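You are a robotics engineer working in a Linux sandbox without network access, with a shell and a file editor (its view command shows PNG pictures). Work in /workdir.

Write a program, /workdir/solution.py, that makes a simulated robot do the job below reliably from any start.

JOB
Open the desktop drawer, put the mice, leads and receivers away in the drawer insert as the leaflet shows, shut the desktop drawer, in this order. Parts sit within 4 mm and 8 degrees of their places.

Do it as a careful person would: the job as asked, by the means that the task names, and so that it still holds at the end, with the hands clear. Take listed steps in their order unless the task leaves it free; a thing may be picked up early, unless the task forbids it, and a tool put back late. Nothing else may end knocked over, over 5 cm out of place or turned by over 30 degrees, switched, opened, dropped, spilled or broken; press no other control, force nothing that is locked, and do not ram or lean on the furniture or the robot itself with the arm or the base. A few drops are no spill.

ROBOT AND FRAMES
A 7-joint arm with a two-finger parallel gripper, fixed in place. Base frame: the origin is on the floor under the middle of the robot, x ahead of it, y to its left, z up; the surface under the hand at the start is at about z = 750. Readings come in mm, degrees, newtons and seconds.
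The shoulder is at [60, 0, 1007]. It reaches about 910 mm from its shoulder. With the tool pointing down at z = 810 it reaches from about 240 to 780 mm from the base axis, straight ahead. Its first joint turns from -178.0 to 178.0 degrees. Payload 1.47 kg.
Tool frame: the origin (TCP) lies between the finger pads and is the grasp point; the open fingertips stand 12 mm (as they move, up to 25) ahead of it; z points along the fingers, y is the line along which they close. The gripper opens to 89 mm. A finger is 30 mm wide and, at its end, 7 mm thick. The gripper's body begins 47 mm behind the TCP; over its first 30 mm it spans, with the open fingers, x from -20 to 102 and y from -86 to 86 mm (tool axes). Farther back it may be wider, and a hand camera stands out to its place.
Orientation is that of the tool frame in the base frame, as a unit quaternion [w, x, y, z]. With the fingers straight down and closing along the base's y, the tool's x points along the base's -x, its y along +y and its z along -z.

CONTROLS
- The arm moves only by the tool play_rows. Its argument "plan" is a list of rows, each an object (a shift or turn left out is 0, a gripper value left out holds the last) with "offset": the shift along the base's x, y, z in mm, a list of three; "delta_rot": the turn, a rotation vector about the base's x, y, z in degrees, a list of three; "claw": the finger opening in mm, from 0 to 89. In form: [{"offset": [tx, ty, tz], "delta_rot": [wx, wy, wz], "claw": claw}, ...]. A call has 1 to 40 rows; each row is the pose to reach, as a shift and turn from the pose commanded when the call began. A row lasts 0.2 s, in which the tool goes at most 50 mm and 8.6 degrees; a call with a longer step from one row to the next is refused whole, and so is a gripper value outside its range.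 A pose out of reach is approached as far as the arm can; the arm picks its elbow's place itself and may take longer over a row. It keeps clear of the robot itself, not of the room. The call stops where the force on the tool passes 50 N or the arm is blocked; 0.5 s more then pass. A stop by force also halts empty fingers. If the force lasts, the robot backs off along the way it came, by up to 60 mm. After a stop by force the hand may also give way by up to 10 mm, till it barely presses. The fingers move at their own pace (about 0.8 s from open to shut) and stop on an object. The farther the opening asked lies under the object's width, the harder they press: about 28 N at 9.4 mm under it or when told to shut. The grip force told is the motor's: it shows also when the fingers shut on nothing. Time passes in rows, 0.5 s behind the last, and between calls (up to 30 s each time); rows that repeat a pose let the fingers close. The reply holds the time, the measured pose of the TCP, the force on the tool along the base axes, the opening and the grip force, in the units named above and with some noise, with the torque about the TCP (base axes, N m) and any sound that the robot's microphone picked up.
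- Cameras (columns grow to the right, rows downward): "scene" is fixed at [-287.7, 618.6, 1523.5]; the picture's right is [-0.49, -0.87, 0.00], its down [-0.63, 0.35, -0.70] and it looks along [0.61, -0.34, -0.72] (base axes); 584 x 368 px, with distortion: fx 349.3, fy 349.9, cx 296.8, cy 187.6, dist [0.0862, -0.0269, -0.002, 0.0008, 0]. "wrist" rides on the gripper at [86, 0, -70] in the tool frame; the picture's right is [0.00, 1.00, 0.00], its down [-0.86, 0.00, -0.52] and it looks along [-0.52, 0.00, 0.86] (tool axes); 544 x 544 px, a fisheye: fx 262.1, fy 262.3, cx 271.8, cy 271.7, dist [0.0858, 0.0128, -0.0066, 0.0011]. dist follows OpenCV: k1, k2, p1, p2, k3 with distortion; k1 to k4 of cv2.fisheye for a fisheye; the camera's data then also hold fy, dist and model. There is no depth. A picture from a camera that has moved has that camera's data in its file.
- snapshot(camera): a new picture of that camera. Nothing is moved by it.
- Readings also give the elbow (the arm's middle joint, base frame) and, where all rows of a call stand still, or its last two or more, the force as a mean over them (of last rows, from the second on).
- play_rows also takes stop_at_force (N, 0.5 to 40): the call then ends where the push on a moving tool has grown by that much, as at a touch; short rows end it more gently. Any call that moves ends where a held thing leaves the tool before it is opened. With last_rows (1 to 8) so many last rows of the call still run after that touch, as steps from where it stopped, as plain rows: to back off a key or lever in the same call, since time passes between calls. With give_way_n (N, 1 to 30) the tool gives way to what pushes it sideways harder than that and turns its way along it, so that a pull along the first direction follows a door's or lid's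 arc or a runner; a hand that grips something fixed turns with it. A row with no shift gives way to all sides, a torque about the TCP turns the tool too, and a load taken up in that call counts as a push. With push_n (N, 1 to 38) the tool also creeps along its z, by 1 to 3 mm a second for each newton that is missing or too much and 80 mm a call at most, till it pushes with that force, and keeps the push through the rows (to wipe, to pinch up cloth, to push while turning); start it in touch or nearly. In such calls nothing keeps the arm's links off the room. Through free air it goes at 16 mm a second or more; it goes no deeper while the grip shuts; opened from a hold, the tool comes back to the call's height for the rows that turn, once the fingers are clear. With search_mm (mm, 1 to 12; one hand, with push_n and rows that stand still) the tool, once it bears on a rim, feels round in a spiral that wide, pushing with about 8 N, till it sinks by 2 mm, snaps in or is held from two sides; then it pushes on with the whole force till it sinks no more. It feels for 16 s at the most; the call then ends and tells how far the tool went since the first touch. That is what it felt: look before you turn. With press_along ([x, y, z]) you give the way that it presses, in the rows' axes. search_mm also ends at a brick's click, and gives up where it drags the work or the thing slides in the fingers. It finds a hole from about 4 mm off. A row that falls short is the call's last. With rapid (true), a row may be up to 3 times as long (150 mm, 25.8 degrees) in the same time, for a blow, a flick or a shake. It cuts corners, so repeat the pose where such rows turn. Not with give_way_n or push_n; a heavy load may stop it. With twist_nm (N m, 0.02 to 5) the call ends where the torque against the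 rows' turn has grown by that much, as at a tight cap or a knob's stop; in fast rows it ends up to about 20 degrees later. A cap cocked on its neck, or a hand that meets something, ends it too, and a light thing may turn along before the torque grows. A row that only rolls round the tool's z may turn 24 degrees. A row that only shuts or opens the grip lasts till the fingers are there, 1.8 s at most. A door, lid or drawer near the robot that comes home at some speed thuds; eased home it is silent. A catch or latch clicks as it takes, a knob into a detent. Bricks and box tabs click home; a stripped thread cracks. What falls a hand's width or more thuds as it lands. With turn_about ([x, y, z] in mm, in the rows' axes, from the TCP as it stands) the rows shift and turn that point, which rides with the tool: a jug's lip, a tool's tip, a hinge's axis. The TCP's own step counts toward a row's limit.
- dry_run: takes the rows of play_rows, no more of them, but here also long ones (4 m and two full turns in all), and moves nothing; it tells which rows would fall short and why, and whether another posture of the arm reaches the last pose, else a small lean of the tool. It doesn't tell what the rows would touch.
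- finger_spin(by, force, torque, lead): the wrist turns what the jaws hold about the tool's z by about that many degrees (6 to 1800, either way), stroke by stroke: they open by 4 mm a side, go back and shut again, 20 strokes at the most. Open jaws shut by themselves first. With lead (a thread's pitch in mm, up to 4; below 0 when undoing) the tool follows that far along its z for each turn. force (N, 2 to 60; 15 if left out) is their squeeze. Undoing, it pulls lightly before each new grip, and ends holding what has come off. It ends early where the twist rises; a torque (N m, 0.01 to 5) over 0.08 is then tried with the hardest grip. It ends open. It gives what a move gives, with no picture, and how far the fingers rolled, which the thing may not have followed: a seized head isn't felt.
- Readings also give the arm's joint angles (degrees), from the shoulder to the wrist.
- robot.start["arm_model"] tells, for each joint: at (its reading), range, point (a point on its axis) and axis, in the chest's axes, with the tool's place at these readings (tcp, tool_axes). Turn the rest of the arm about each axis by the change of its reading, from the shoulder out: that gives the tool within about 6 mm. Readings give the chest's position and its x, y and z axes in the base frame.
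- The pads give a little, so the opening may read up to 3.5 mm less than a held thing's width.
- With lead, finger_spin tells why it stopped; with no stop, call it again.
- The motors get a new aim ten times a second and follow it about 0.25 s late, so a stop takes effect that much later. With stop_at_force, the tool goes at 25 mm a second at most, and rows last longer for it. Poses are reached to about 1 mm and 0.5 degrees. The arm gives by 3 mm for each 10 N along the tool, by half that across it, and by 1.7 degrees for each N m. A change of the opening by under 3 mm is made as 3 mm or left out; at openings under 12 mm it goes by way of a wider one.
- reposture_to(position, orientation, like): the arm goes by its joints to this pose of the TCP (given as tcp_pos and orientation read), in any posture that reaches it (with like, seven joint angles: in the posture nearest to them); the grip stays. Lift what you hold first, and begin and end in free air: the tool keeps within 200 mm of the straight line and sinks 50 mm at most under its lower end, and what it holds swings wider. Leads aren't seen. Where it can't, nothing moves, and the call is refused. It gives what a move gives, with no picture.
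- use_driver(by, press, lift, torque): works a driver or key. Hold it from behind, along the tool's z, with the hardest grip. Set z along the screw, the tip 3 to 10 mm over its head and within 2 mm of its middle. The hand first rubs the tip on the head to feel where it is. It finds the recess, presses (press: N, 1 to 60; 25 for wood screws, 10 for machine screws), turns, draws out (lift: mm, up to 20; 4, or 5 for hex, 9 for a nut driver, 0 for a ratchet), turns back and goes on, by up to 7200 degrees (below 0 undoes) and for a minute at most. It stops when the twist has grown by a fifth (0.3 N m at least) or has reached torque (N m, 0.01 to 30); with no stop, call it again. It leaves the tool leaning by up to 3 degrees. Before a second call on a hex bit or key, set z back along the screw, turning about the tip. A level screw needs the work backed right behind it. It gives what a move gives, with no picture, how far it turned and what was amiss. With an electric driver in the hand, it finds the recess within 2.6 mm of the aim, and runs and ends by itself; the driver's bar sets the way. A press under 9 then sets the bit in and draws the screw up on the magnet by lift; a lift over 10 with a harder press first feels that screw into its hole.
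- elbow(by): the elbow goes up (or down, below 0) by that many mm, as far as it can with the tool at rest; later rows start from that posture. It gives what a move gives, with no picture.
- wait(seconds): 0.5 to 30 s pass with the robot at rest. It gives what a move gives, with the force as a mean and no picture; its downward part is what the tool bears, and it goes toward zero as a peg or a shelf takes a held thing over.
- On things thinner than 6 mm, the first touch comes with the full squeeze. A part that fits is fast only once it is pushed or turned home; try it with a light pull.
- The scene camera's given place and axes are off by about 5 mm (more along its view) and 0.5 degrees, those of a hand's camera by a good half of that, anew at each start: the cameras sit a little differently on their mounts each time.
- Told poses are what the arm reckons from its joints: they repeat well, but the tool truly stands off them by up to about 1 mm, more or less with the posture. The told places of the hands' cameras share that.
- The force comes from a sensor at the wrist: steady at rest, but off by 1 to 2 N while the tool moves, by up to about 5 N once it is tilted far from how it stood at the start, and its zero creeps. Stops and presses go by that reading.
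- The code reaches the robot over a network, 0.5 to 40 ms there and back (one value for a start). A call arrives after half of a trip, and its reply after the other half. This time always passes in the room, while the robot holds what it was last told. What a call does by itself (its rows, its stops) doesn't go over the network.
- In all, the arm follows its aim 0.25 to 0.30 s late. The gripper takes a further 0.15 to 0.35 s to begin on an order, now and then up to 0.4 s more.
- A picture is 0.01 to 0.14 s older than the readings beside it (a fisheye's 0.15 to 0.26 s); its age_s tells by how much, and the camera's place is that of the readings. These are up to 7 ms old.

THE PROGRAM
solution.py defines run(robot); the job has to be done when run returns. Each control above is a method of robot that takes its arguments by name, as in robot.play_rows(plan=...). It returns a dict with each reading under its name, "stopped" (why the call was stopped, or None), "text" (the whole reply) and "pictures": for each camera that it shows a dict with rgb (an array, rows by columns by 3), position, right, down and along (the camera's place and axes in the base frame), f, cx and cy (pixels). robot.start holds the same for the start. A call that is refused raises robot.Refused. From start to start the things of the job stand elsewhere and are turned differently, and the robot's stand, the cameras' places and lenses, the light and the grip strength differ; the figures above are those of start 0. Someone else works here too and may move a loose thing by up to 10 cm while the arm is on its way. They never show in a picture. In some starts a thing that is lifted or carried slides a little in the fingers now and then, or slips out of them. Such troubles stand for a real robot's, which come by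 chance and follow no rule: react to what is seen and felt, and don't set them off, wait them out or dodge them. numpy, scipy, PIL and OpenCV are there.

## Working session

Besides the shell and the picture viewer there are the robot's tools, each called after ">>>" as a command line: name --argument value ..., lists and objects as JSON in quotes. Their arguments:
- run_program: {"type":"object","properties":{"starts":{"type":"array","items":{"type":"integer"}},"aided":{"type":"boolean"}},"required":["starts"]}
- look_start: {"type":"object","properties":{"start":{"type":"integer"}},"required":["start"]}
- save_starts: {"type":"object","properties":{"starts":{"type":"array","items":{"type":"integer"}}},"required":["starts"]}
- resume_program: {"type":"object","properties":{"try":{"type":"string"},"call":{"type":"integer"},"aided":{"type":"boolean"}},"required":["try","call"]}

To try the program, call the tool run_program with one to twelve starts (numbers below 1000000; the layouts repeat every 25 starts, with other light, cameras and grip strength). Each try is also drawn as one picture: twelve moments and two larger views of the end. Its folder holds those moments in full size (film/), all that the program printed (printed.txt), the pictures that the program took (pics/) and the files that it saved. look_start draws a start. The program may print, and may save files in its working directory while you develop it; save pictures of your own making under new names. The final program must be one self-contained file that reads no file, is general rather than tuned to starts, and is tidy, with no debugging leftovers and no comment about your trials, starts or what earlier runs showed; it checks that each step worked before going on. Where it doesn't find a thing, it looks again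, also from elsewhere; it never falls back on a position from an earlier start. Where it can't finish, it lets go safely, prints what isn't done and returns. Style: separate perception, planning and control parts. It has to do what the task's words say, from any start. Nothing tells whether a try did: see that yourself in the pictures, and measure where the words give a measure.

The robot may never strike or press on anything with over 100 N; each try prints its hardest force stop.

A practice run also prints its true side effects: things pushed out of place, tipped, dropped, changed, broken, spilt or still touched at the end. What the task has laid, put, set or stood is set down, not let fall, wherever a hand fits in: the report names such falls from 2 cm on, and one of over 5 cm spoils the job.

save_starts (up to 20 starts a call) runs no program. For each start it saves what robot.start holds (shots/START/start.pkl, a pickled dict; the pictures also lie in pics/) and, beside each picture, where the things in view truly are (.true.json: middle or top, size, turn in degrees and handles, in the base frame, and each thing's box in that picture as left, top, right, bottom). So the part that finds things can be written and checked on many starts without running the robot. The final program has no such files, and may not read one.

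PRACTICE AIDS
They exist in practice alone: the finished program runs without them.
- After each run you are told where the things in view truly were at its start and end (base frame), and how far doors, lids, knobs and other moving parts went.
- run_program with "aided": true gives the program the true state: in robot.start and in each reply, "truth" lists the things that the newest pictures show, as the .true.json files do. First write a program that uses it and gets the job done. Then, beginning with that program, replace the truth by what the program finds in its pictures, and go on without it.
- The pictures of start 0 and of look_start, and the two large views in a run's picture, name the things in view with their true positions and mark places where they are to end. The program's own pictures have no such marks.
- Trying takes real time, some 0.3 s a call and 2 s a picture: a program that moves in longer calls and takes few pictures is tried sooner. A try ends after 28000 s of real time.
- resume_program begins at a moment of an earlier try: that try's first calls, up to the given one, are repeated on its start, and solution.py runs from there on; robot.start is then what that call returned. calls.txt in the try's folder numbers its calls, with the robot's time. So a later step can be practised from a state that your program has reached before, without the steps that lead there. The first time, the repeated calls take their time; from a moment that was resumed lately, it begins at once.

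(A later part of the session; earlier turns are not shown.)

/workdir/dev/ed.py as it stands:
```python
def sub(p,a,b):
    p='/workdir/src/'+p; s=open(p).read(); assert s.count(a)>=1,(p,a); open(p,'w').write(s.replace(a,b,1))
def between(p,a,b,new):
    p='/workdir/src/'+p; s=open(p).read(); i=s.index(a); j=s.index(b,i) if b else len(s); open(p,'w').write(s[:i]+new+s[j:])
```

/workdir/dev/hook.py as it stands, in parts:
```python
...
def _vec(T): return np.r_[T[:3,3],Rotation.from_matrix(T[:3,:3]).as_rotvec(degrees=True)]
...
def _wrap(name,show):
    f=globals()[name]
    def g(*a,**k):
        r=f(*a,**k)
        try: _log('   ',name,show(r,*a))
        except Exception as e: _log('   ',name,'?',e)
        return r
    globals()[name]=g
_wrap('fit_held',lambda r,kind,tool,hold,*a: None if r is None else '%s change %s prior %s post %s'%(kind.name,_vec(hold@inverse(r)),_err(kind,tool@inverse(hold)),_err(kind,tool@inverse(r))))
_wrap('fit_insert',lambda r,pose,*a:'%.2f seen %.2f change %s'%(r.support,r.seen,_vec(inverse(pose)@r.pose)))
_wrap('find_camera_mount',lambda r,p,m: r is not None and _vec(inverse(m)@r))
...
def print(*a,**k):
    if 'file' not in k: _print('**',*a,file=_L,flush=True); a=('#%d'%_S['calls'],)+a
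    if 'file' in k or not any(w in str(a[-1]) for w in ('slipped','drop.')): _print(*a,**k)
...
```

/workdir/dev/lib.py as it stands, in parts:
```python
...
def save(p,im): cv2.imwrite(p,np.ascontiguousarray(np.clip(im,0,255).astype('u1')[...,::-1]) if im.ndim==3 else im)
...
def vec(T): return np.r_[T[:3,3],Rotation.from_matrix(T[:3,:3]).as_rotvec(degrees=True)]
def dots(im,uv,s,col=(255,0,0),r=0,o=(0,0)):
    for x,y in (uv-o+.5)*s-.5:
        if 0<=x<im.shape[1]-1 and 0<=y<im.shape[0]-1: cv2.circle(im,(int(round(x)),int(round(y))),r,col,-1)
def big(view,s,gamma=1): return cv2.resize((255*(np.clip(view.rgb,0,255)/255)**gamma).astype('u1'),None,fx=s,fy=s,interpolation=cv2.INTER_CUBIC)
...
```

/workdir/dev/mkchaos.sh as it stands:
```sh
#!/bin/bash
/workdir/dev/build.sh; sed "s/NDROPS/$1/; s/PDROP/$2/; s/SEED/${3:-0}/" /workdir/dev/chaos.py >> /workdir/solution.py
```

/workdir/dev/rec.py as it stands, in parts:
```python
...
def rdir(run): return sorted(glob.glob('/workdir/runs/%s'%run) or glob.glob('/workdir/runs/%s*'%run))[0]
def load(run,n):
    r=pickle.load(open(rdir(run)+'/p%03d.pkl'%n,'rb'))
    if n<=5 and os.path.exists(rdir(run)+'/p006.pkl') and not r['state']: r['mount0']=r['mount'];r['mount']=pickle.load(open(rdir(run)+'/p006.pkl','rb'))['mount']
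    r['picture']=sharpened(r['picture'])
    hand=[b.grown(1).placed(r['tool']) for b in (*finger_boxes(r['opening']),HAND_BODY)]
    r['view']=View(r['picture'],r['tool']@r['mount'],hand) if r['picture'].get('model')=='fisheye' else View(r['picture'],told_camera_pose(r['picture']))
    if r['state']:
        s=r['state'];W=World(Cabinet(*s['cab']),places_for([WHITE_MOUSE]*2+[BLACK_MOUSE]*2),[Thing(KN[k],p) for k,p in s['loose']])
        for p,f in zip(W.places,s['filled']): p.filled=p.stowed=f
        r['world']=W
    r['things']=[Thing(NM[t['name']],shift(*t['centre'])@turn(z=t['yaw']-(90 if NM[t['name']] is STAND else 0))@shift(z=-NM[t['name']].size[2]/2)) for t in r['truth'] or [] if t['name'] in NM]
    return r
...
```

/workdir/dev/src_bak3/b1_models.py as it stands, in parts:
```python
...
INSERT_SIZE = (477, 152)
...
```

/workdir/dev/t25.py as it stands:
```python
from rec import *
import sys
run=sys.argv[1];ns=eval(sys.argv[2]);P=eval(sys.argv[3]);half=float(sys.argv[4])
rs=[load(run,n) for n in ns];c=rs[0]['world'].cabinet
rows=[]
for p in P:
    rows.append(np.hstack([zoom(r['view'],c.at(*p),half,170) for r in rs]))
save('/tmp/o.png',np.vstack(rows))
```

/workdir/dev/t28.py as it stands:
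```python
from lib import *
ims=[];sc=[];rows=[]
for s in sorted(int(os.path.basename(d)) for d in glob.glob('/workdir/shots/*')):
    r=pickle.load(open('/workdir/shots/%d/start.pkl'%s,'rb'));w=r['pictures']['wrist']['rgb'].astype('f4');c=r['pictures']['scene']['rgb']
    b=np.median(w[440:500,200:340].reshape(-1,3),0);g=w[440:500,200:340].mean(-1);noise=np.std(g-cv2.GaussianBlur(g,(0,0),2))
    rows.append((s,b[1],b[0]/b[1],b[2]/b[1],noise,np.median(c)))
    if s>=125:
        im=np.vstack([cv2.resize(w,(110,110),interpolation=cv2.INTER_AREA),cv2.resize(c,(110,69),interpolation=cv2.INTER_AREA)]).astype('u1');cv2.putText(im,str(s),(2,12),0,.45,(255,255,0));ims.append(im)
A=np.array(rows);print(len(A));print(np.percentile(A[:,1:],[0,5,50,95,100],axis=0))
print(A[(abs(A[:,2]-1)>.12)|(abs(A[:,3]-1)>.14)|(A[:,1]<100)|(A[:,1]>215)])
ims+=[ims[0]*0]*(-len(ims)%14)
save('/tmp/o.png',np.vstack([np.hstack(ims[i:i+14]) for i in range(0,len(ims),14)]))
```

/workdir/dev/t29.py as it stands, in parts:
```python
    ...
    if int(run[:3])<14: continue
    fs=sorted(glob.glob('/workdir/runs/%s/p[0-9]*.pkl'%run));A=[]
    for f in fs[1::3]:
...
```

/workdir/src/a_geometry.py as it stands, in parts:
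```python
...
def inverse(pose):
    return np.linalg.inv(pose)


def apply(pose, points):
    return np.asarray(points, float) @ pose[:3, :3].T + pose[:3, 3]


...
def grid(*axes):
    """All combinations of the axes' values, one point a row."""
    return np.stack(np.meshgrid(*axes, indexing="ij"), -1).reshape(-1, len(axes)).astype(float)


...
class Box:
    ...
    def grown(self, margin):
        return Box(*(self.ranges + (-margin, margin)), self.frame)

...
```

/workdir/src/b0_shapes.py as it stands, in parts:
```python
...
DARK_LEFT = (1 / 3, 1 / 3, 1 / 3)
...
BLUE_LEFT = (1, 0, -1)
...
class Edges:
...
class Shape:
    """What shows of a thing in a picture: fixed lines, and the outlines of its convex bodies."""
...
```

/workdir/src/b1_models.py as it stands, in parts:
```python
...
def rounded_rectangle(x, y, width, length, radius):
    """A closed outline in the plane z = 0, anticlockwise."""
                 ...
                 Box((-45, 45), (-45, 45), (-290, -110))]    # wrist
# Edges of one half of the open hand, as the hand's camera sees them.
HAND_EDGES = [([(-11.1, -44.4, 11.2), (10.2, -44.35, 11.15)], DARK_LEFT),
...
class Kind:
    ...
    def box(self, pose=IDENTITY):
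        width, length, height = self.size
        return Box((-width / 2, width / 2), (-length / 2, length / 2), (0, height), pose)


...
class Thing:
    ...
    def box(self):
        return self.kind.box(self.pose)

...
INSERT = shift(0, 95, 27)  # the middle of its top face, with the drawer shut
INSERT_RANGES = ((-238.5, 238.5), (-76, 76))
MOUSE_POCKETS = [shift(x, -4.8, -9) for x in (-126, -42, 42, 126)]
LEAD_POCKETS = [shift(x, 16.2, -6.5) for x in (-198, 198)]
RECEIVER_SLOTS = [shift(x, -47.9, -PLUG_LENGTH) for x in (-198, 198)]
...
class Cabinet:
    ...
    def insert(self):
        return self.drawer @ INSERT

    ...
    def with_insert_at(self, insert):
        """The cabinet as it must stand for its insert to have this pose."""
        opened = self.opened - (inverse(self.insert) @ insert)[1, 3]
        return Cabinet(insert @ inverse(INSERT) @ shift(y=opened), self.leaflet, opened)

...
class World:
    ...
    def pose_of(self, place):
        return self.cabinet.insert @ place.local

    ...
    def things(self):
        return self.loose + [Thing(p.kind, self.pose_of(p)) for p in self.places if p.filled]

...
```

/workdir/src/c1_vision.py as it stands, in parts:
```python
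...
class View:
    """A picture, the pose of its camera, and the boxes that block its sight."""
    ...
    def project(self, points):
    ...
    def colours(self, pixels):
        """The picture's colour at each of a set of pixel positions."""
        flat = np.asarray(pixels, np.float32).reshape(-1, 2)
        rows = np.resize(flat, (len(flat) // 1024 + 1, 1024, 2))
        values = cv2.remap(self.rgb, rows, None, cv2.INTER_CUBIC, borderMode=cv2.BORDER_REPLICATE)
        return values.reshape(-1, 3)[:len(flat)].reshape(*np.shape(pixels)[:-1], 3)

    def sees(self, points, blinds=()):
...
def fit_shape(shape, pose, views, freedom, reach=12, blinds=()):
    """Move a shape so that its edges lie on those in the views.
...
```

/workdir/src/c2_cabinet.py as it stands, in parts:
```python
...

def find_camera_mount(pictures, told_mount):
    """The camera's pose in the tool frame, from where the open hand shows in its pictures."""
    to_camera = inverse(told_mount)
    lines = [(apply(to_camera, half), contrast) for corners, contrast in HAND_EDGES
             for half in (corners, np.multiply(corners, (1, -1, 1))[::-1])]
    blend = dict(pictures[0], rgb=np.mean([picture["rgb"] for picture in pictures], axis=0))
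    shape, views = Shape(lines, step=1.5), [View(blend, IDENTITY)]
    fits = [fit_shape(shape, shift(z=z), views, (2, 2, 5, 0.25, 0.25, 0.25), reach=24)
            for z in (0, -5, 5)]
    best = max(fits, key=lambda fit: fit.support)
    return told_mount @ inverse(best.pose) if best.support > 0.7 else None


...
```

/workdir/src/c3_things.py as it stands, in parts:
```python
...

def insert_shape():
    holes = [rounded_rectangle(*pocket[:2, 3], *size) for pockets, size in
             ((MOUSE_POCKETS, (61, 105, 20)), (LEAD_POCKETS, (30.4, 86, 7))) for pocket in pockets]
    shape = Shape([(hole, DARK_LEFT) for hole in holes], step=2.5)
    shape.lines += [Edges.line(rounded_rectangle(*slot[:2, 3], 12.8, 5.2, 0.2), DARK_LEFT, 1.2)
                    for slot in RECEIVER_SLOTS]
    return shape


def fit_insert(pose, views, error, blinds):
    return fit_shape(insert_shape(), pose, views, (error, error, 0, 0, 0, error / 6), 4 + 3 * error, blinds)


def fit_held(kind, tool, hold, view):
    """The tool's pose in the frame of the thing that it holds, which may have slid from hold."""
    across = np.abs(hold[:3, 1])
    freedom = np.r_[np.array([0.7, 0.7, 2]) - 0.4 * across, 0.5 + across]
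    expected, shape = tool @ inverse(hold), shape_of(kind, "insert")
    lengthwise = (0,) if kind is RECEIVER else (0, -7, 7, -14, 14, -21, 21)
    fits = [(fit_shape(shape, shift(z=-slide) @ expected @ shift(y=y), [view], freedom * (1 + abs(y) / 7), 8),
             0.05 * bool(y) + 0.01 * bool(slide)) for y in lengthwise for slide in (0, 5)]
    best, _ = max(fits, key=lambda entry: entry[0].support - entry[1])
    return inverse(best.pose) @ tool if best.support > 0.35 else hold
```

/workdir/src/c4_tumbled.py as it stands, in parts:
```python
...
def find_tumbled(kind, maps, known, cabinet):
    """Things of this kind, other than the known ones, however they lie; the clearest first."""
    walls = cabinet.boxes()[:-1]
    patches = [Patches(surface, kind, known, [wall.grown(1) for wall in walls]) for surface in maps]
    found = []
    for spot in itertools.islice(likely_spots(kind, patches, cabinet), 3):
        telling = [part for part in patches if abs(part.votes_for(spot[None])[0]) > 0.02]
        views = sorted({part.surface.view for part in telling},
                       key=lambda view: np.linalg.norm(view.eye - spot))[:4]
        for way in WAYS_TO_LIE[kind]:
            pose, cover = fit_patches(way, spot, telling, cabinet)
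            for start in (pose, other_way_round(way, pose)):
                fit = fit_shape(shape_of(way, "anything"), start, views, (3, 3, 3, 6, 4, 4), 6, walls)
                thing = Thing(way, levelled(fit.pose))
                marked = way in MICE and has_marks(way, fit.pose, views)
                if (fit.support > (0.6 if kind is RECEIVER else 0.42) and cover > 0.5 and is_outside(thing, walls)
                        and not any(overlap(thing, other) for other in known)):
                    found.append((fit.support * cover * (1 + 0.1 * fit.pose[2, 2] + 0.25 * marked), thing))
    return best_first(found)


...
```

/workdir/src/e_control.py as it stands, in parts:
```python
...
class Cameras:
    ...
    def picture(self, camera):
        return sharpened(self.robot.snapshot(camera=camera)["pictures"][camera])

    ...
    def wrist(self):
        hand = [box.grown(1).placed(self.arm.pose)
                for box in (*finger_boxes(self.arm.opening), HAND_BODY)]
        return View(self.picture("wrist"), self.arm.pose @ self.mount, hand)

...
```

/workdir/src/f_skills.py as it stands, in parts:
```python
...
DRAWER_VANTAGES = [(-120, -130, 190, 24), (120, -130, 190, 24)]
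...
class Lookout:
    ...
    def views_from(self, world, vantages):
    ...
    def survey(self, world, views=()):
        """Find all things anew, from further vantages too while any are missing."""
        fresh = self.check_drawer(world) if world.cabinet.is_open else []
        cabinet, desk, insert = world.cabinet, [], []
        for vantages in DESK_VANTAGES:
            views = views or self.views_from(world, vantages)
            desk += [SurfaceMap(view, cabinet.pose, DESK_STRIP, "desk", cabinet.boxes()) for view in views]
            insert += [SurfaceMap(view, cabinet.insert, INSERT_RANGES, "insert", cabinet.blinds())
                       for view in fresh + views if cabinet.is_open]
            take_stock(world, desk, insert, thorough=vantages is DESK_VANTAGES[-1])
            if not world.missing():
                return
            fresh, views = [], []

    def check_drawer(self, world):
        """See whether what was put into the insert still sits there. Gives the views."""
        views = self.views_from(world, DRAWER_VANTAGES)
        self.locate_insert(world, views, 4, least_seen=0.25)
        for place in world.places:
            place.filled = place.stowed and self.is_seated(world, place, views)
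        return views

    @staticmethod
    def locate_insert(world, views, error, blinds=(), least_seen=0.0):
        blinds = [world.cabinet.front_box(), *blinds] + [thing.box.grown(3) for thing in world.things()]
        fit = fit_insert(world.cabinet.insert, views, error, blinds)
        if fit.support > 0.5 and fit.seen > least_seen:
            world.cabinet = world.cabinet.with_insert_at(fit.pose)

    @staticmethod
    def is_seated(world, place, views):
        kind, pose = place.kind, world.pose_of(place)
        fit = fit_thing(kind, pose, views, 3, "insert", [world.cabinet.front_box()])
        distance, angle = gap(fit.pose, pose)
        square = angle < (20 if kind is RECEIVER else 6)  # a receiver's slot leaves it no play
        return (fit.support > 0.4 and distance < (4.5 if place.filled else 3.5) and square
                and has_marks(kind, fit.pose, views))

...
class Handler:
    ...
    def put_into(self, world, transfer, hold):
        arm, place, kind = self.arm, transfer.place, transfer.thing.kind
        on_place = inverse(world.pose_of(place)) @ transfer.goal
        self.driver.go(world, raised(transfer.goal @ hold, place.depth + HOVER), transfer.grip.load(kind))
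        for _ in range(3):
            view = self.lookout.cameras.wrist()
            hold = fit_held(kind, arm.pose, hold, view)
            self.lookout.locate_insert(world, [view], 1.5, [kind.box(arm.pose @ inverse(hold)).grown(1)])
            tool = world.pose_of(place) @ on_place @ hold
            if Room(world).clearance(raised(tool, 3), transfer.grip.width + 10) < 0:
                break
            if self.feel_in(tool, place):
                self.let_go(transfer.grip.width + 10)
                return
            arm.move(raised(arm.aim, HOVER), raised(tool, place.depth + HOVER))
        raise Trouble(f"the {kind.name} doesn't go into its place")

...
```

View /tmp/o.png

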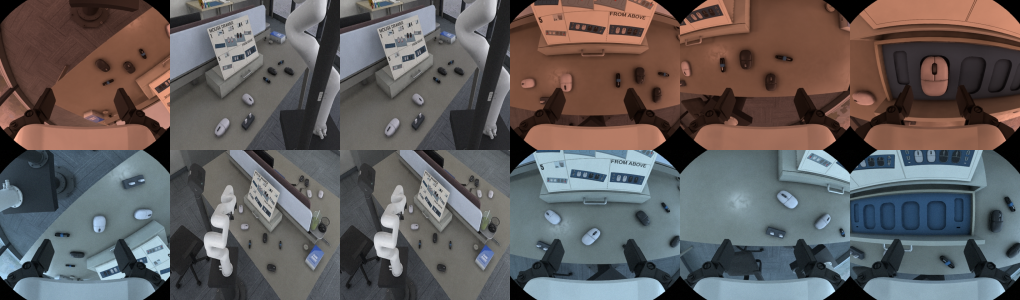

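```bash
cd /workdir/dev; cat > /tmp/e.py <<'E'
import sys;sys.path.insert(0,'/workdir/dev')
from ed import *
sub('b1_models.py',"# Edges of one half of the open hand","HAND_WHITE = grid([25], range(-24, 25, 4), range(-60, -49, 2))  # on its body, facing the camera\n# Edges of one half of the open hand")
sub('c2_cabinet.py',"def find_camera_mount(",'''def balanced(picture, mount):
    """The picture without its colour cast, which the hand's white body tells."""
    view = View(picture, mount)
    white = np.median(view.colours(view.project(HAND_WHITE)), axis=0).clip(1)
    return dict(picture, rgb=view.rgb * white.mean() / white)


def find_camera_mount(''')
sub('e_control.py','View(self.picture("wrist"), self.arm.pose','View(balanced(self.picture("wrist"), self.mount), self.arm.pose')
E
python /tmp/e.py; sed -i "s/    r\['picture'\]=sharpened(r\['picture'\])/    r['picture']=sharpened(r['picture'])\n    if r['picture'].get('model')=='fisheye': r['picture']=balanced(r['picture'],r['mount'])/" rec.py
python - <<'E'
import sys;sys.path.insert(0,'/workdir/dev')
from rec import *
r=load('034_start111',20);print(View(r['picture'],r['mount']).project(HAND_WHITE)[[0,5,-6,-1]])
E
python t27.py 2>/dev/null | grep -v paper;  python t26.py 034_start111 "range(58,67)" BLACK_MOUSE "(126,-72)" | awk 'NR<9 || (NR>15&&NR<30)'
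```

```text
[[147.96 513.16]
 [159.35 466.76]
 [393.78 513.03]
 [382.36 466.77]]
insert G [50.93 72.39 86.77] R/G [0.71 0.72 0.74 0.75 0.78] B/G [1.27 1.28 1.31 1.32 1.34]
desk G [ 77.33 115.76 138.06] R/G [0.99 1.   1.02 1.03 1.05] B/G [0.9  0.93 0.95 0.96 0.97]
29 blueness [(0.4, 111), (0.43, 16), (0.43, 114), (0.44, 9), (0.44, 101), (0.45, 105), (0.45, 108), (0.45, 123)]
true [(array([-240., -213.,   16.]), 174), (array([125., -75.,  34.]), 0)]
spot [128. -67.  20.] [0.8, 0.8, 0.7, 0.9, 0.8, 0.0, 0.9, 0.9, 0.6]
   0 cover 5.92 sup 0.70 seen 1.00 [127. -76.  34.] tilt 4 True False
   0 cover 5.92 sup 0.54 seen 1.00 [128. -76.  35.] tilt 6 True False
   180 cover 5.43 sup 0.69 seen 1.00 [127. -76.  26.] tilt 175 True False
   180 cover 5.43 sup 0.70 seen 1.00 [127. -75.  26.] tilt 174 True False
   90 cover 4.71 sup 0.58 seen 1.00 [127. -75.  33.] tilt 145 True False
   90 cover 4.71 sup 0.57 seen 1.00 [122. -76.  38.] tilt 37 True False
spot [ 88. -75.  68.] [0.8, -0.3, -0.6, 0.3, 0.5, 0.0, 0.9, -0.4, -0.6]
   0 cover 5.92 sup 0.70 seen 1.00 [127. -76.  34.] tilt 4 True False
   0 cover 5.92 sup 0.54 seen 1.00 [128. -76.  35.] tilt 6 True False
   180 cover 5.40 sup 0.70 seen 1.00 [127. -75.  26.] tilt 175 True False
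   180 cover 5.40 sup 0.69 seen 1.00 [127. -76.  26.] tilt 175 True False
   90 cover 4.70 sup 0.58 seen 1.00 [126. -75.  33.] tilt 146 True False
   90 cover 4.70 sup 0.58 seen 1.00 [122. -76.  38.] tilt 37 True False
spot [128. -67.  20.] [0.0, 0.0, 0.0, 0.0, 0.0, 0.0, 0.0, 0.8, 0.8, 0.7, 0.9, 0.8, 0.0, 0.9, 0.9, 0.6]
   0 cover 5.92 sup 0.70 seen 1.00 [127. -76.  34.] tilt 4 True False
   0 cover 5.92 sup 0.54 seen 1.00 [128. -76.  35.] tilt 6 True False
   180 cover 5.43 sup 0.69 seen 1.00 [127. -76.  26.] tilt 175 True False
   180 cover 5.43 sup 0.70 seen 1.00 [127. -75.  26.] tilt 174 True False
   90 cover 4.71 sup 0.58 seen 1.00 [127. -75.  33.] tilt 145 True False
   90 cover 4.71 sup 0.57 seen 1.00 [122. -76.  38.] tilt 37 True False
```

>>> save_starts --starts '[165,166,167,168,169,170,171,172,173,174,175,176,177,178,179,180,181,182,183,184]'

```text
shots/165: start.pkl, pics/000_scene.true.json, pics/000_wrist.true.json
shots/166: start.pkl, pics/000_scene.true.json, pics/000_wrist.true.json
shots/167: start.pkl, pics/000_scene.true.json, pics/000_wrist.true.json
shots/168: start.pkl, pics/000_scene.true.json, pics/000_wrist.true.json
shots/169: start.pkl, pics/000_scene.true.json, pics/000_wrist.true.json
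shots/170: start.pkl, pics/000_scene.true.json, pics/000_wrist.true.json
shots/171: start.pkl, pics/000_scene.true.json, pics/000_wrist.true.json
shots/172: start.pkl, pics/000_scene.true.json, pics/000_wrist.true.json
shots/173: start.pkl, pics/000_scene.true.json, pics/000_wrist.true.json
shots/174: start.pkl, pics/000_scene.true.json, pics/000_wrist.true.json
shots/175: start.pkl, pics/000_scene.true.json, pics/000_wrist.true.json
shots/176: start.pkl, pics/000_scene.true.json, pics/000_wrist.true.json
shots/177: start.pkl, pics/000_scene.true.json, pics/000_wrist.true.json
shots/178: start.pkl, pics/000_scene.true.json, pics/000_wrist.true.json
shots/179: start.pkl, pics/000_scene.true.json, pics/000_wrist.true.json
shots/180: start.pkl, pics/000_scene.true.json, pics/000_wrist.true.json
shots/181: start.pkl, pics/000_scene.true.json, pics/000_wrist.true.json
shots/182: start.pkl, pics/000_scene.true.json, pics/000_wrist.true.json
shots/183: start.pkl, pics/000_scene.true.json, pics/000_wrist.true.json
shots/184: start.pkl, pics/000_scene.true.json, pics/000_wrist.true.json
```

>>> save_starts --starts '[5001,5002,5003,5004,5005,5006,5007,5008,5009,5010,5011,5012,5013,5014,5015,5016,5017,5018,5019,5020]'

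```text
shots/5001: start.pkl, pics/000_scene.true.json, pics/000_wrist.true.json
shots/5002: start.pkl, pics/000_scene.true.json, pics/000_wrist.true.json
shots/5003: start.pkl, pics/000_scene.true.json, pics/000_wrist.true.json
shots/5004: start.pkl, pics/000_scene.true.json, pics/000_wrist.true.json
shots/5005: start.pkl, pics/000_scene.true.json, pics/000_wrist.true.json
shots/5006: start.pkl, pics/000_scene.true.json, pics/000_wrist.true.json
shots/5007: start.pkl, pics/000_scene.true.json, pics/000_wrist.true.json
shots/5008: start.pkl, pics/000_scene.true.json, pics/000_wrist.true.json
shots/5009: start.pkl, pics/000_scene.true.json, pics/000_wrist.true.json
shots/5010: start.pkl, pics/000_scene.true.json, pics/000_wrist.true.json
shots/5011: start.pkl, pics/000_scene.true.json, pics/000_wrist.true.json
shots/5012: start.pkl, pics/000_scene.true.json, pics/000_wrist.true.json
shots/5013: start.pkl, pics/000_scene.true.json, pics/000_wrist.true.json
shots/5014: start.pkl, pics/000_scene.true.json, pics/000_wrist.true.json
shots/5015: start.pkl, pics/000_scene.true.json, pics/000_wrist.true.json
shots/5016: start.pkl, pics/000_scene.true.json, pics/000_wrist.true.json
shots/5017: start.pkl, pics/000_scene.true.json, pics/000_wrist.true.json
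shots/5018: start.pkl, pics/000_scene.true.json, pics/000_wrist.true.json
shots/5019: start.pkl, pics/000_scene.true.json, pics/000_wrist.true.json
shots/5020: start.pkl, pics/000_scene.true.json, pics/000_wrist.true.json
```

>>> save_starts --starts '[5021,5022,5023,5024,5025,5026,5027,5028,5029,5030,5031,5032,5033,5034,5035,5036,5037,5038,5039,5040]'

```text
shots/5021: start.pkl, pics/000_scene.true.json, pics/000_wrist.true.json
shots/5022: start.pkl, pics/000_scene.true.json, pics/000_wrist.true.json
shots/5023: start.pkl, pics/000_scene.true.json, pics/000_wrist.true.json
shots/5024: start.pkl, pics/000_scene.true.json, pics/000_wrist.true.json
shots/5025: start.pkl, pics/000_scene.true.json, pics/000_wrist.true.json
shots/5026: start.pkl, pics/000_scene.true.json, pics/000_wrist.true.json
shots/5027: start.pkl, pics/000_scene.true.json, pics/000_wrist.true.json
shots/5028: start.pkl, pics/000_scene.true.json, pics/000_wrist.true.json
shots/5029: start.pkl, pics/000_scene.true.json, pics/000_wrist.true.json
shots/5030: start.pkl, pics/000_scene.true.json, pics/000_wrist.true.json
shots/5031: start.pkl, pics/000_scene.true.json, pics/000_wrist.true.json
shots/5032: start.pkl, pics/000_scene.true.json, pics/000_wrist.true.json
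shots/5033: start.pkl, pics/000_scene.true.json, pics/000_wrist.true.json
shots/5034: start.pkl, pics/000_scene.true.json, pics/000_wrist.true.json
shots/5035: start.pkl, pics/000_scene.true.json, pics/000_wrist.true.json
shots/5036: start.pkl, pics/000_scene.true.json, pics/000_wrist.true.json
shots/5037: start.pkl, pics/000_scene.true.json, pics/000_wrist.true.json
shots/5038: start.pkl, pics/000_scene.true.json, pics/000_wrist.true.json
shots/5039: start.pkl, pics/000_scene.true.json, pics/000_wrist.true.json
shots/5040: start.pkl, pics/000_scene.true.json, pics/000_wrist.true.json
```

```bash
cd /workdir/dev; sed -i 's/if s>=125:/if s>=165:/; s/(110,110)/(100,100)/; s/(110,69)/(100,63)/; s/%14/%15/; s/i+14/i+15/; s/len(ims),14/len(ims),15/' t28.py; python t28.py
```

```text
127
[[ 90.     0.83   0.84   1.05  74.  ]
 [112.     0.92   0.96   2.19  82.6 ]
 [147.     0.98   1.01   5.58 104.  ]
 [201.2    1.04   1.09  11.05 128.7 ]
 [250.     1.46   1.16  14.38 140.  ]]
[[   7.    161.      0.96    1.15    6.04  123.  ]
 [ 111.    123.      1.46    0.84    2.99   99.  ]
 [ 121.    135.      0.83    1.1     8.61   98.  ]
 [ 138.     90.      1.01    0.97    2.52   84.  ]
 [ 163.    225.      1.      0.99   10.66  129.  ]
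 [ 165.    225.      0.9     1.06   10.    127.  ]
 [ 169.     94.      0.96    0.98   10.32  102.  ]
 [5002.    219.      0.95    1.06    6.55  110.  ]
 [5035.    250.      0.97    1.02    2.72  123.  ]
 [5039.    123.      0.89    1.16    5.39   87.  ]]
```

View /tmp/o.png

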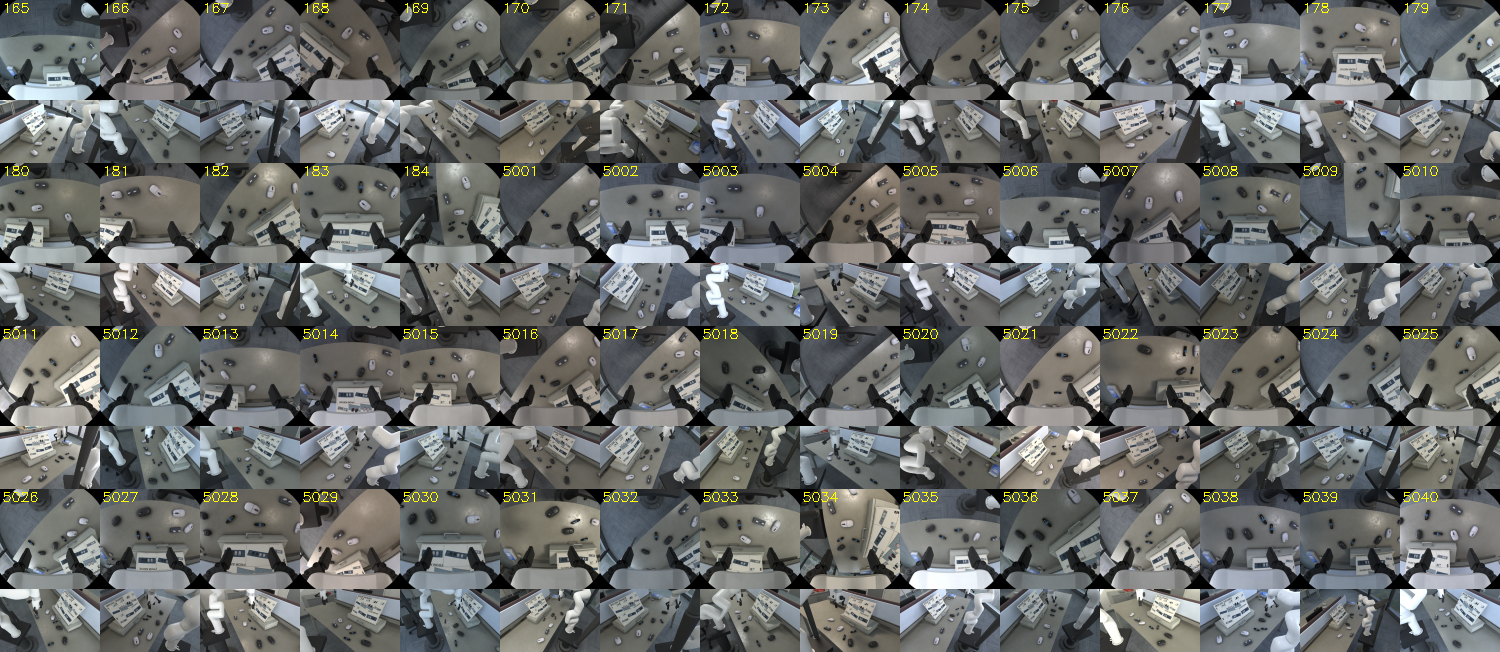

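```bash
cd /workdir/dev; python t26.py 034_start111 "range(58,67)" BLACK_MOUSE | tail -21 | head -8; python t26.py 034_start100 "range(29,34)" BLACK_MOUSE | head -8;  python t25.py 034_start100 "range(29,34)" "[(51,-67,36)]" 90
```

```text
spot [-232. -211.    4.] [0.1, 0.8, 0.9, 0.0, 0.8, 1.0, 0.0, 0.0, 0.0, 0.0, 0.0, 0.0, 0.0, 0.0, 0.0, 0.0]
   0 cover 3.45 sup 0.35 seen 0.78 [-240. -213.   25.] tilt 3 True False
   0 cover 3.45 sup 0.32 seen 0.83 [-239. -215.   26.] tilt 18 True False
   180 cover 3.34 sup 0.58 seen 0.76 [-240. -213.   15.] tilt 173 True False
   180 cover 3.34 sup 0.55 seen 0.74 [-241. -215.   14.] tilt 173 True False
   90 cover 3.21 sup 0.55 seen 0.80 [-242. -214.   16.] tilt 155 True False
   90 cover 3.21 sup 0.55 seen 0.77 [-238. -214.   24.] tilt 29 True False
spot [-232. -187.   60.] [0.0, 0.5, 0.6, -0.1, 0.8, 0.0, 0.0, 0.0, 0.0, 0.0, 0.0, 0.0, 0.0, 0.0, 0.0, 0.0]
true [(array([ 51., -67.,  36.]), 163), (array([127., -77.,  34.]), 0)]
spot [ 48. -67.  44.] [0.9, 0.9, 0.9, 0.9, 0.8]
   0 cover 4.24 sup 0.44 seen 1.00 [ 47. -65.  44.] tilt 24 True False
   0 cover 4.24 sup 0.45 seen 1.00 [ 46. -65.  44.] tilt 30 True False
   180 cover 4.21 sup 0.57 seen 1.00 [ 51. -66.  33.] tilt 163 True False
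   180 cover 4.21 sup 0.57 seen 1.00 [ 50. -67.  32.] tilt 165 True False
   90 cover 3.90 sup 0.53 seen 1.00 [ 49. -67.  38.] tilt 145 True False
   90 cover 3.90 sup 0.62 seen 1.00 [ 45. -64.  45.] tilt 36 True False
```

View /tmp/o.png

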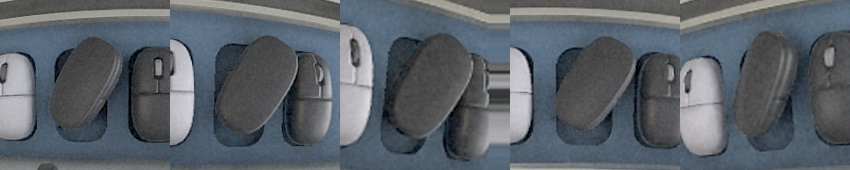

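```bash
cd /workdir/dev; cat > /tmp/e.py <<'E'
import sys;sys.path.insert(0,'/workdir/dev')
from ed import *
sub('c4_tumbled.py',"(1 + 0.1 * fit.pose[2, 2] + 0.25 * marked)","(1 - 0.4 * fit.pose[2, 0] ** 2 + 0.25 * marked)")
between('c3_things.py',"def fit_insert(","def fit_held(",'''def fit_insert(world, views, error, blinds=()):
    blinds = [*world.cabinet.blinds(), *blinds] + [thing.box.grown(3) for thing in world.things()]
    freedom = (error, error, 0, 0, 0, error / 6)
    return fit_shape(insert_shape(), world.cabinet.insert, views, freedom, 4 + 3 * error, blinds)


def locate_drawer(world, views):
    """The cabinet with its drawer where the views show it; a knock may have sent it in."""
    cabinet = world.cabinet
    fits = [(fit_insert(replace(world, cabinet=replace(cabinet, opened=opened)), views, 4), opened)
            for opened in np.arange(cabinet.opened, cabinet.opened - 80, -10)]
    best, _ = max(fits, key=lambda entry: entry[0].support + 0.05 * (entry[1] == cabinet.opened))
    return cabinet.with_insert_at(best.pose) if best.support > 0.5 and best.seen > 0.2 else cabinet


''')
between('f_skills.py',"    def check_drawer(","    @staticmethod\n    def is_seated",'''    def check_drawer(self, world):
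        """See whether the drawer is still open, and what still sits in its insert. Gives the views."""
        views = self.views_from(world, DRAWER_VANTAGES)
        world.cabinet = locate_drawer(world, views)
        for place in world.places if world.cabinet.is_open else ():
            place.filled = place.stowed and self.is_seated(world, place, views)
        return views

''')
sub('f_skills.py','''            self.lookout.locate_insert(world, [view], 1.5, [kind.box(arm.pose @ inverse(hold)).grown(1)])
''','''            insert = fit_insert(world, [view], 1.5, [kind.box(arm.pose @ inverse(hold)).grown(1)])
            if insert.support > 0.5:
                world.cabinet = world.cabinet.with_insert_at(insert.pose)
''')
E
python /tmp/e.py; sed -i "s/_wrap('fit_insert',lambda r,pose,\*a:'%.2f seen %.2f change %s'%(r.support,r.seen,_vec(inverse(pose)@r.pose)))/_wrap('fit_insert',lambda r,W,*a:'%.2f seen %.2f change %s'%(r.support,r.seen,_vec(inverse(W.cabinet.insert)@r.pose)));_wrap('locate_drawer',lambda r,*a:'%.1f'%r.opened)/" hook.py
cat > t30.py <<'E'
from rec import *
res=[]
for run in sorted(os.path.basename(d) for d in glob.glob('/workdir/runs/03[0124]*')):
    fs=sorted(glob.glob('/workdir/runs/%s/p[0-9]*.pkl'%run))
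    ns=[int(f[-7:-4]) for f in fs if 'check_drawer' in pickle.load(open(f,'rb'))['who']]
    pairs=list(zip(ns[::2],ns[1::2]))
    for a,b in (pairs if run=='034_start100' else pairs[::3]+pairs[-1:]):
        ra,rb=load(run,a),load(run,b);W=rb['world'];c=W.cabinet;vs=[ra['view'],rb['view']]
        base=locate_drawer(W,vs);f=fit_insert(replace(W,cabinet=base),vs,4)
        sups=[fit_insert(replace(W,cabinet=replace(base,opened=base.opened+d)),vs,4) for d in (-35,-25,25,35)]
        rival=max([s.support for s in sups if abs((inverse(base.insert)@s.pose)[1,3])>4]+[0])
        far=locate_drawer(replace(W,cabinet=replace(c,opened=base.opened+33)),vs)
        res.append((f.support,f.seen,rival,f.support-rival))
        if abs(base.opened-c.opened)>3 or abs(far.opened-base.opened)>1.5 or f.support-rival<.15: print(run,a,'%.0f -> %.0f far %.0f'%(c.opened,base.opened,far.opened),np.array(res[-1]),sum(p.filled for p in W.places))
print(len(res));print(np.percentile(res,[0,5,50,100],axis=0))
E
time python t30.py
```

```text
030_start104 54 167 -> 167 far 200 [0. 0. 0. 0.] 8
030_start105 70 166 -> 166 far 199 [0. 0. 0. 0.] 8
030_start106 54 166 -> 166 far 199 [0. 0. 0. 0.] 8
030_start108 43 168 -> 168 far 201 [0. 0. 0. 0.] 8
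030_start110 47 167 -> 167 far 200 [0. 0. 0. 0.] 8
030_start111 47 166 -> 166 far 199 [0. 0. 0. 0.] 8
030_start112 49 167 -> 167 far 200 [0. 0. 0. 0.] 8
030_start113 51 165 -> 165 far 198 [0. 0. 0. 0.] 8
030_start114 59 163 -> 163 far 196 [ 0.    0.    0.68 -0.68] 7
030_start114 59 163 -> 163 far 196 [ 0.    0.    0.68 -0.68] 7
030_start115 70 167 -> 167 far 200 [0. 0. 0. 0.] 8
030_start115 70 167 -> 167 far 200 [0. 0. 0. 0.] 8
030_start116 50 164 -> 164 far 197 [0. 0. 0. 0.] 8
031_start117 55 165 -> 165 far 198 [0. 0. 0. 0.] 8
031_start118 50 165 -> 165 far 198 [0. 0. 0. 0.] 8
031_start120 58 165 -> 165 far 198 [0. 0. 0. 0.] 8
031_start121 91 167 -> 167 far 200 [0. 0. 0. 0.] 8
031_start121 91 167 -> 167 far 200 [0. 0. 0. 0.] 8
031_start123 59 167 -> 167 far 200 [0.94 0.08 0.48 0.46] 6
031_start123 89 167 -> 167 far 200 [0. 0. 0. 0.] 8
031_start123 89 167 -> 167 far 200 [0. 0. 0. 0.] 8
031_start124 54 166 -> 166 far 199 [0. 0. 0. 0.] 8
032_start100 82 167 -> 167 far 200 [0. 0. 0. 0.] 8
032_start100 82 167 -> 167 far 200 [0. 0. 0. 0.] 8
032_start116 48 164 -> 164 far 197 [0.93 0.18 0.52 0.42] 5
032_start116 72 166 -> 166 far 199 [0.93 0.08 0.63 0.31] 6
032_start116 83 166 -> 166 far 199 [0. 0. 0. 0.] 8
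034_start100 34 167 -> 142 far 141 [0.83 0.35 0.48 0.35] 3
034_start100 43 167 -> 142 far 142 [0.89 0.35 0.51 0.38] 0
034_start100 52 167 -> 142 far 142 [0.87 0.61 0.53 0.34] 0
034_start100 61 167 -> 150 far 150 [0.87 0.74 0.47 0.4 ] 0
034_start100 66 167 -> 150 far 150 [0.9  0.68 0.51 0.38] 0
034_start100 75 167 -> 150 far 150 [0.87 0.71 0.5  0.38] 0
034_start100 84 167 -> 150 far 150 [0.86 0.69 0.5  0.36] 0
034_start100 93 167 -> 150 far 150 [0.74 0.85 0.45 0.29] 0
034_start100 102 167 -> 150 far 150 [0.9  0.8  0.47 0.43] 0
034_start100 116 167 -> 149 far 149 [0.87 1.   0.49 0.38] 0
034_start101 56 167 -> 173 far 206 [0.7  0.08 0.58 0.12] 6
034_start101 72 167 -> 167 far 200 [0.92 0.15 0.54 0.37] 5
034_start101 93 168 -> 168 far 201 [0.91 0.18 0.53 0.38] 5
034_start101 126 167 -> 166 far 199 [0.94 0.04 0.47 0.47] 7
034_start101 140 166 -> 166 far 199 [0. 0. 0. 0.] 8
034_start103 90 166 -> 166 far 199 [0. 0. 0. 0.] 8
034_start105 140 167 -> 167 far 200 [0. 0. 0. 0.] 8
034_start108 90 165 -> 165 far 198 [0. 0. 0. 0.] 8
89
[[ 0.    0.    0.   -0.68]
 [ 0.    0.    0.    0.  ]
 [ 0.89  0.45  0.46  0.38]
 [ 0.94  1.    0.68  0.48]]
real	1m49.973s
user	1m45.722s
sys	0m1.755s
```

```bash
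cd /workdir/dev; cat > /tmp/a.py <<'E'
import sys;sys.path.insert(0,'/workdir/dev')
from rec import *
ims=[]
for n in (54,55):
    r=load('030_start104',n);c=r['world'].cabinet;v=r['view'];im=big(v,1.7,.8)
    P=np.vstack([grid(range(-260,261,12),(0,18),[87]),grid(range(-238,239,12),(172,),[27]),grid(range(-238,239,12),(173,181),[39]),grid((-238.5,238.5),range(18,172,12),[27])])
    P=apply(c.drawer,P);dots(im,v.project(P[v.sees(P)]),1.7,r=1);ims.append(im[130:680,60:860])
save('/tmp/o.png',np.hstack(ims))
E
python /tmp/a.py; sed -n 1,66p ../src/b0_shapes.py | sed -n 16,66p
```

```text
@dataclass
class Edges:
    points: np.ndarray
    tangents: np.ndarray
    contrast: np.ndarray

    @staticmethod
    def line(corners, contrast, step):
        points, tangents = resample(corners, step)
        return Edges(points, tangents, np.tile(np.array(contrast, float), (len(points), 1)))

    @staticmethod
    def joined(parts):
        return Edges(*(np.concatenate([getattr(part, name) for part in parts])
                       for name in ("points", "tangents", "contrast")))


def with_mirror_image(corners, contrast):
    """A line and its counterpart on the other side of the plane x = 0."""
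    return [(corners, contrast), (np.multiply(corners, (-1, 1, 1))[::-1], contrast)]


def dark_line(corners):
    """The two edges of a thin dark line that runs straight as seen from above."""
    left = 0.6 * unit(np.cross((0, 0, 1), np.subtract(corners[-1], corners[0])))
    return [(corners - left, DARK_LEFT), ((corners + left)[::-1], DARK_LEFT)]


class Shape:
    """What shows of a thing in a picture: fixed lines, and the outlines of its convex bodies."""

    def __init__(self, lines=(), bodies=(), step=4.0):
        self.lines = [Edges.line(corners, contrast, step) for corners, contrast in lines]
        self.bodies = list(bodies)
        self.step = step

    def edges(self, eye):
        outlines = [Edges.line(self.outline(points, eye), contrast, self.step)
                    for points, contrast in self.bodies]
        return Edges.joined(self.lines + outlines)

    @staticmethod
    def outline(points, eye):
        """The closed outline of a convex body as seen from the eye, with the body on its left."""
        along = unit(points.mean(0) - eye)
        right = unit(np.cross(along, np.eye(3)[np.abs(along).argmin()]))
        rays = (points - eye) @ np.stack([right, np.cross(along, right), along], 1)
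        hull = cv2.convexHull((1000 * rays[:, :2] / rays[:, 2:]).astype(np.float32),
                              clockwise=True, returnPoints=False).ravel()
        return points[np.r_[hull, hull[0]]]
```

View /tmp/o.png

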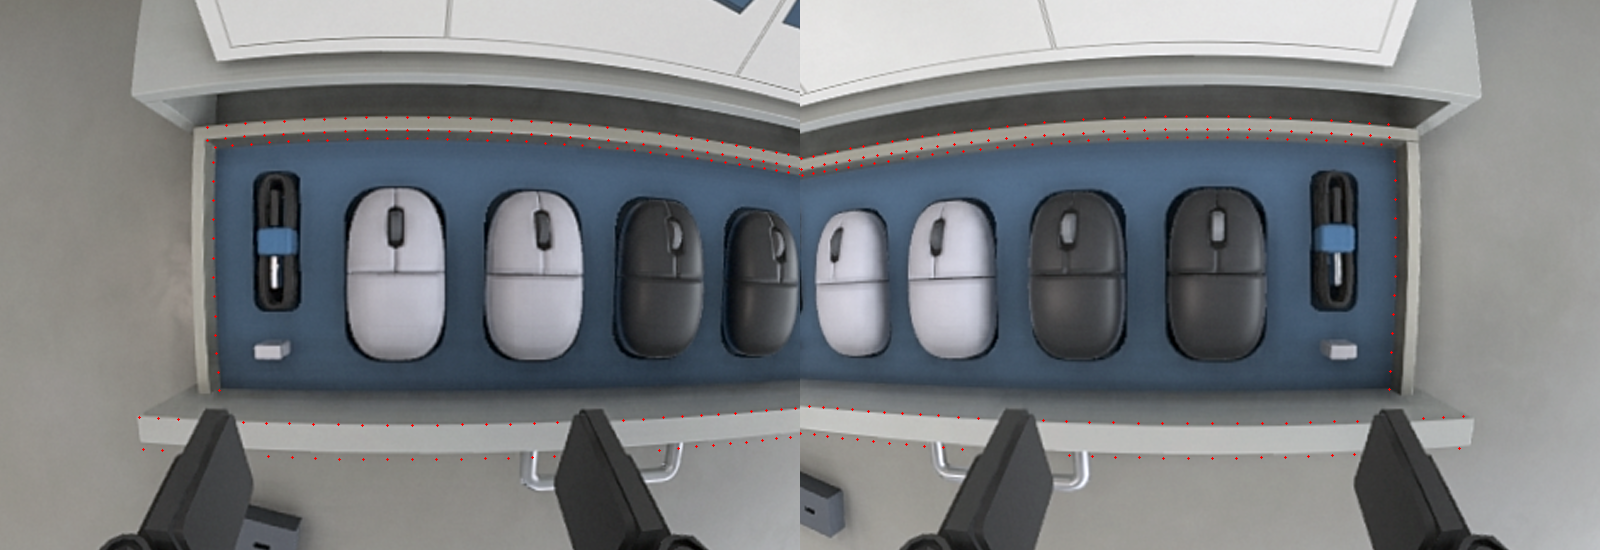

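```bash
cd /workdir/dev; cat > /tmp/a.py <<'E'
import sys;sys.path.insert(0,'/workdir/dev')
from rec import *
res=[]
for run in sorted(os.path.basename(d) for d in glob.glob('/workdir/runs/03[01]*'))[::2]:
    ns=[n for n in range(6,30) if 'check_drawer' in pickle.load(open(rdir(run)+'/p%03d.pkl'%n,'rb'))['who']][:2]
    rs=[load(run,n) for n in ns];W=rs[1]['world'];vs=[r['view'] for r in rs];c=locate_drawer(W,vs);o=[]
    for line,free in (([(-200,-76,0),(200,-76,0)],1),([(200,76,0),(-200,76,0)],1),([(238.5,-60,0),(238.5,60,0)],0),([(-238.5,60,0),(-238.5,-60,0)],0)):
        f=fit_shape(Shape([(line,BLUE_LEFT)]),c.insert,vs,np.eye(6)[free]*4,8);o+=[(inverse(c.insert)@f.pose)[free,3],f.support]
    res.append(o)
print(np.mean(res,0),np.std(res,0))
E
python /tmp/a.py
```

```text
[ 0.67  0.76 -0.44  0.85 -0.71  0.91  1.34  0.81] [0.16 0.03 0.32 0.02 0.26 0.01 0.43 0.04]
```

```bash
cd /workdir/dev; cat > /tmp/e.py <<'E'
import sys;sys.path.insert(0,'/workdir/dev')
from ed import *
between('c3_things.py',"def insert_shape(","def fit_held(",'''def insert_shape():
    holes = [rounded_rectangle(*pocket[:2, 3], *size) for pockets, size in
             ((MOUSE_POCKETS, (61, 105, 20)), (LEAD_POCKETS, (30.4, 86, 7))) for pocket in pockets]
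    shape = Shape([(hole, DARK_LEFT) for hole in holes], step=2.5)
    shape.lines += [Edges.line(rounded_rectangle(*slot[:2, 3], 12.8, 5.2, 0.2), DARK_LEFT, 1.2)
                    for slot in RECEIVER_SLOTS]
    return shape


def fit_insert(world, shape, views, error, blinds=()):
    blinds = [*world.cabinet.blinds(), *blinds] + [thing.box.grown(3) for thing in world.things()]
    freedom = (error, error, 0, 0, 0, error / 6)
    return fit_shape(shape, world.cabinet.insert, views, freedom, 4 + 3 * error, blinds)


def locate_drawer(world, views):
    """The cabinet with its drawer where the insert's rim shows it; a knock may have sent it in."""
    cabinet, rim = world.cabinet, Shape([(rounded_rectangle(0, 0, *INSERT_SIZE, 0.2), BLUE_LEFT)])
    fits = [fit_insert(replace(world, cabinet=replace(cabinet, opened=opened)), rim, views, 4)
            for opened in cabinet.opened - np.arange(0, 100, 10)]
    best = max(fits, key=lambda fit: fit.support)
    return cabinet.with_insert_at(best.pose) if best.support > 0.5 else cabinet


def locate_pockets(world, view, load):
    """The cabinet with its insert where a close view shows the pockets, past the load's box."""
    fit = fit_insert(world, insert_shape(), [view], 1.5, [load.grown(1)])
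    return world.cabinet.with_insert_at(fit.pose) if fit.support > 0.5 else world.cabinet


''')
between('f_skills.py',"            insert = fit_insert(","            tool = world.pose_of(place) @ on_place","""            world.cabinet = locate_pockets(world, view, kind.box(arm.pose @ inverse(hold)))
""")
sub('b1_models.py',"INSERT_RANGES = ((-238.5, 238.5), (-76, 76))","INSERT_SIZE = (475.0, 151.0)\nINSERT_RANGES = tuple((-size / 2, size / 2) for size in INSERT_SIZE)")
E
python /tmp/e.py; python - <<'E'
s=open('/workdir/dev/hook.py').read()
i=s.index("_wrap('fit_insert'");j=s.index('\n',i)
s=s[:i]+"_wrap('locate_pockets',lambda r,W,*a:'fit_insert change %s'%(_vec(inverse(W.cabinet.insert)@r.insert)));_wrap('locate_drawer',lambda r,W,*a:'%.1f change %s'%(r.opened,_vec(inverse(W.cabinet.insert)@r.insert)[[0,1,5]]))"+s[j:]
open('/workdir/dev/hook.py','w').write(s)
E
cat > t30.py <<'E'
from rec import *
res=[];rim=Shape([(rounded_rectangle(0,0,*INSERT_SIZE,0.2),BLUE_LEFT)])
for run in sorted(os.path.basename(d) for d in glob.glob('/workdir/runs/03[0124]*')):
    fs=sorted(glob.glob('/workdir/runs/%s/p[0-9]*.pkl'%run))
    ns=[int(f[-7:-4]) for f in fs if 'check_drawer' in pickle.load(open(f,'rb'))['who']]
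    pairs=list(zip(ns[::2],ns[1::2]))
    for a,b in pairs[:-1:3]+pairs[-1:]:
        ra,rb=load(run,a),load(run,b);W=rb['world'];c=W.cabinet;vs=[ra['view'],rb['view']]
        base=locate_drawer(W,vs);W2=replace(W,cabinet=base);f=fit_insert(W2,rim,vs,4);g=fit_insert(W2,insert_shape(),vs,4)
        sups=[fit_insert(replace(W,cabinet=replace(base,opened=base.opened+d)),rim,vs,4) for d in (-35,-25,25,35)]
        rival=max([s.support for s in sups if abs((inverse(base.insert)@s.pose)[1,3])>4]+[0])
        far=locate_drawer(replace(W,cabinet=replace(c,opened=base.opened+33)),vs)
        d=vec(inverse(base.insert)@g.pose)[[0,1,5]]*(g.seen>.3)
        res.append((f.support,f.seen,rival,f.support-rival,*d))
        if abs(base.opened-c.opened)>3 or abs(far.opened-base.opened)>1.5 or f.support-rival<.15: print(run,a,'%.0f -> %.0f far %.0f'%(c.opened,base.opened,far.opened),np.array(res[-1]),sum(p.filled for p in W.places))
print(len(res));print(np.percentile(res,[0,5,50,95,100],axis=0))
E
time python t30.py
```

```text
034_start100 43 167 -> 77 far 90 [ 0.85  0.12  0.85  0.    0.    0.   -0.  ] 0
034_start100 66 167 -> 87 far 90 [ 0.89  0.13  0.88  0.01  0.1  -4.39 -0.82] 0
034_start100 93 167 -> 87 far 70 [ 0.84  0.13  0.83  0.01  0.44 -3.23 -1.45] 0
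034_start100 116 167 -> 87 far 80 [ 0.85  0.11  0.84  0.01 -0.39 -7.16  0.42] 0
034_start111 15 165 -> 168 far 168 [ 0.75  0.94  0.34  0.41 -0.61  0.86 -0.05] 0
034_start111 49 164 -> 165 far 165 [ 0.78  0.91  0.8  -0.02 -0.69  0.79  0.12] 2
76
[[ 0.72  0.11  0.25 -0.02 -0.74 -7.16 -1.45]
 [ 0.75  0.71  0.28  0.01 -0.58 -0.46 -0.07]
 [ 0.82  0.95  0.35  0.45  0.    0.    0.  ]
 [ 0.85  1.    0.81  0.54  0.08  0.24  0.04]
 [ 0.89  1.    0.88  0.57  0.44  0.86  0.42]]
real	1m18.412s
user	1m16.182s
sys	0m1.471s
```

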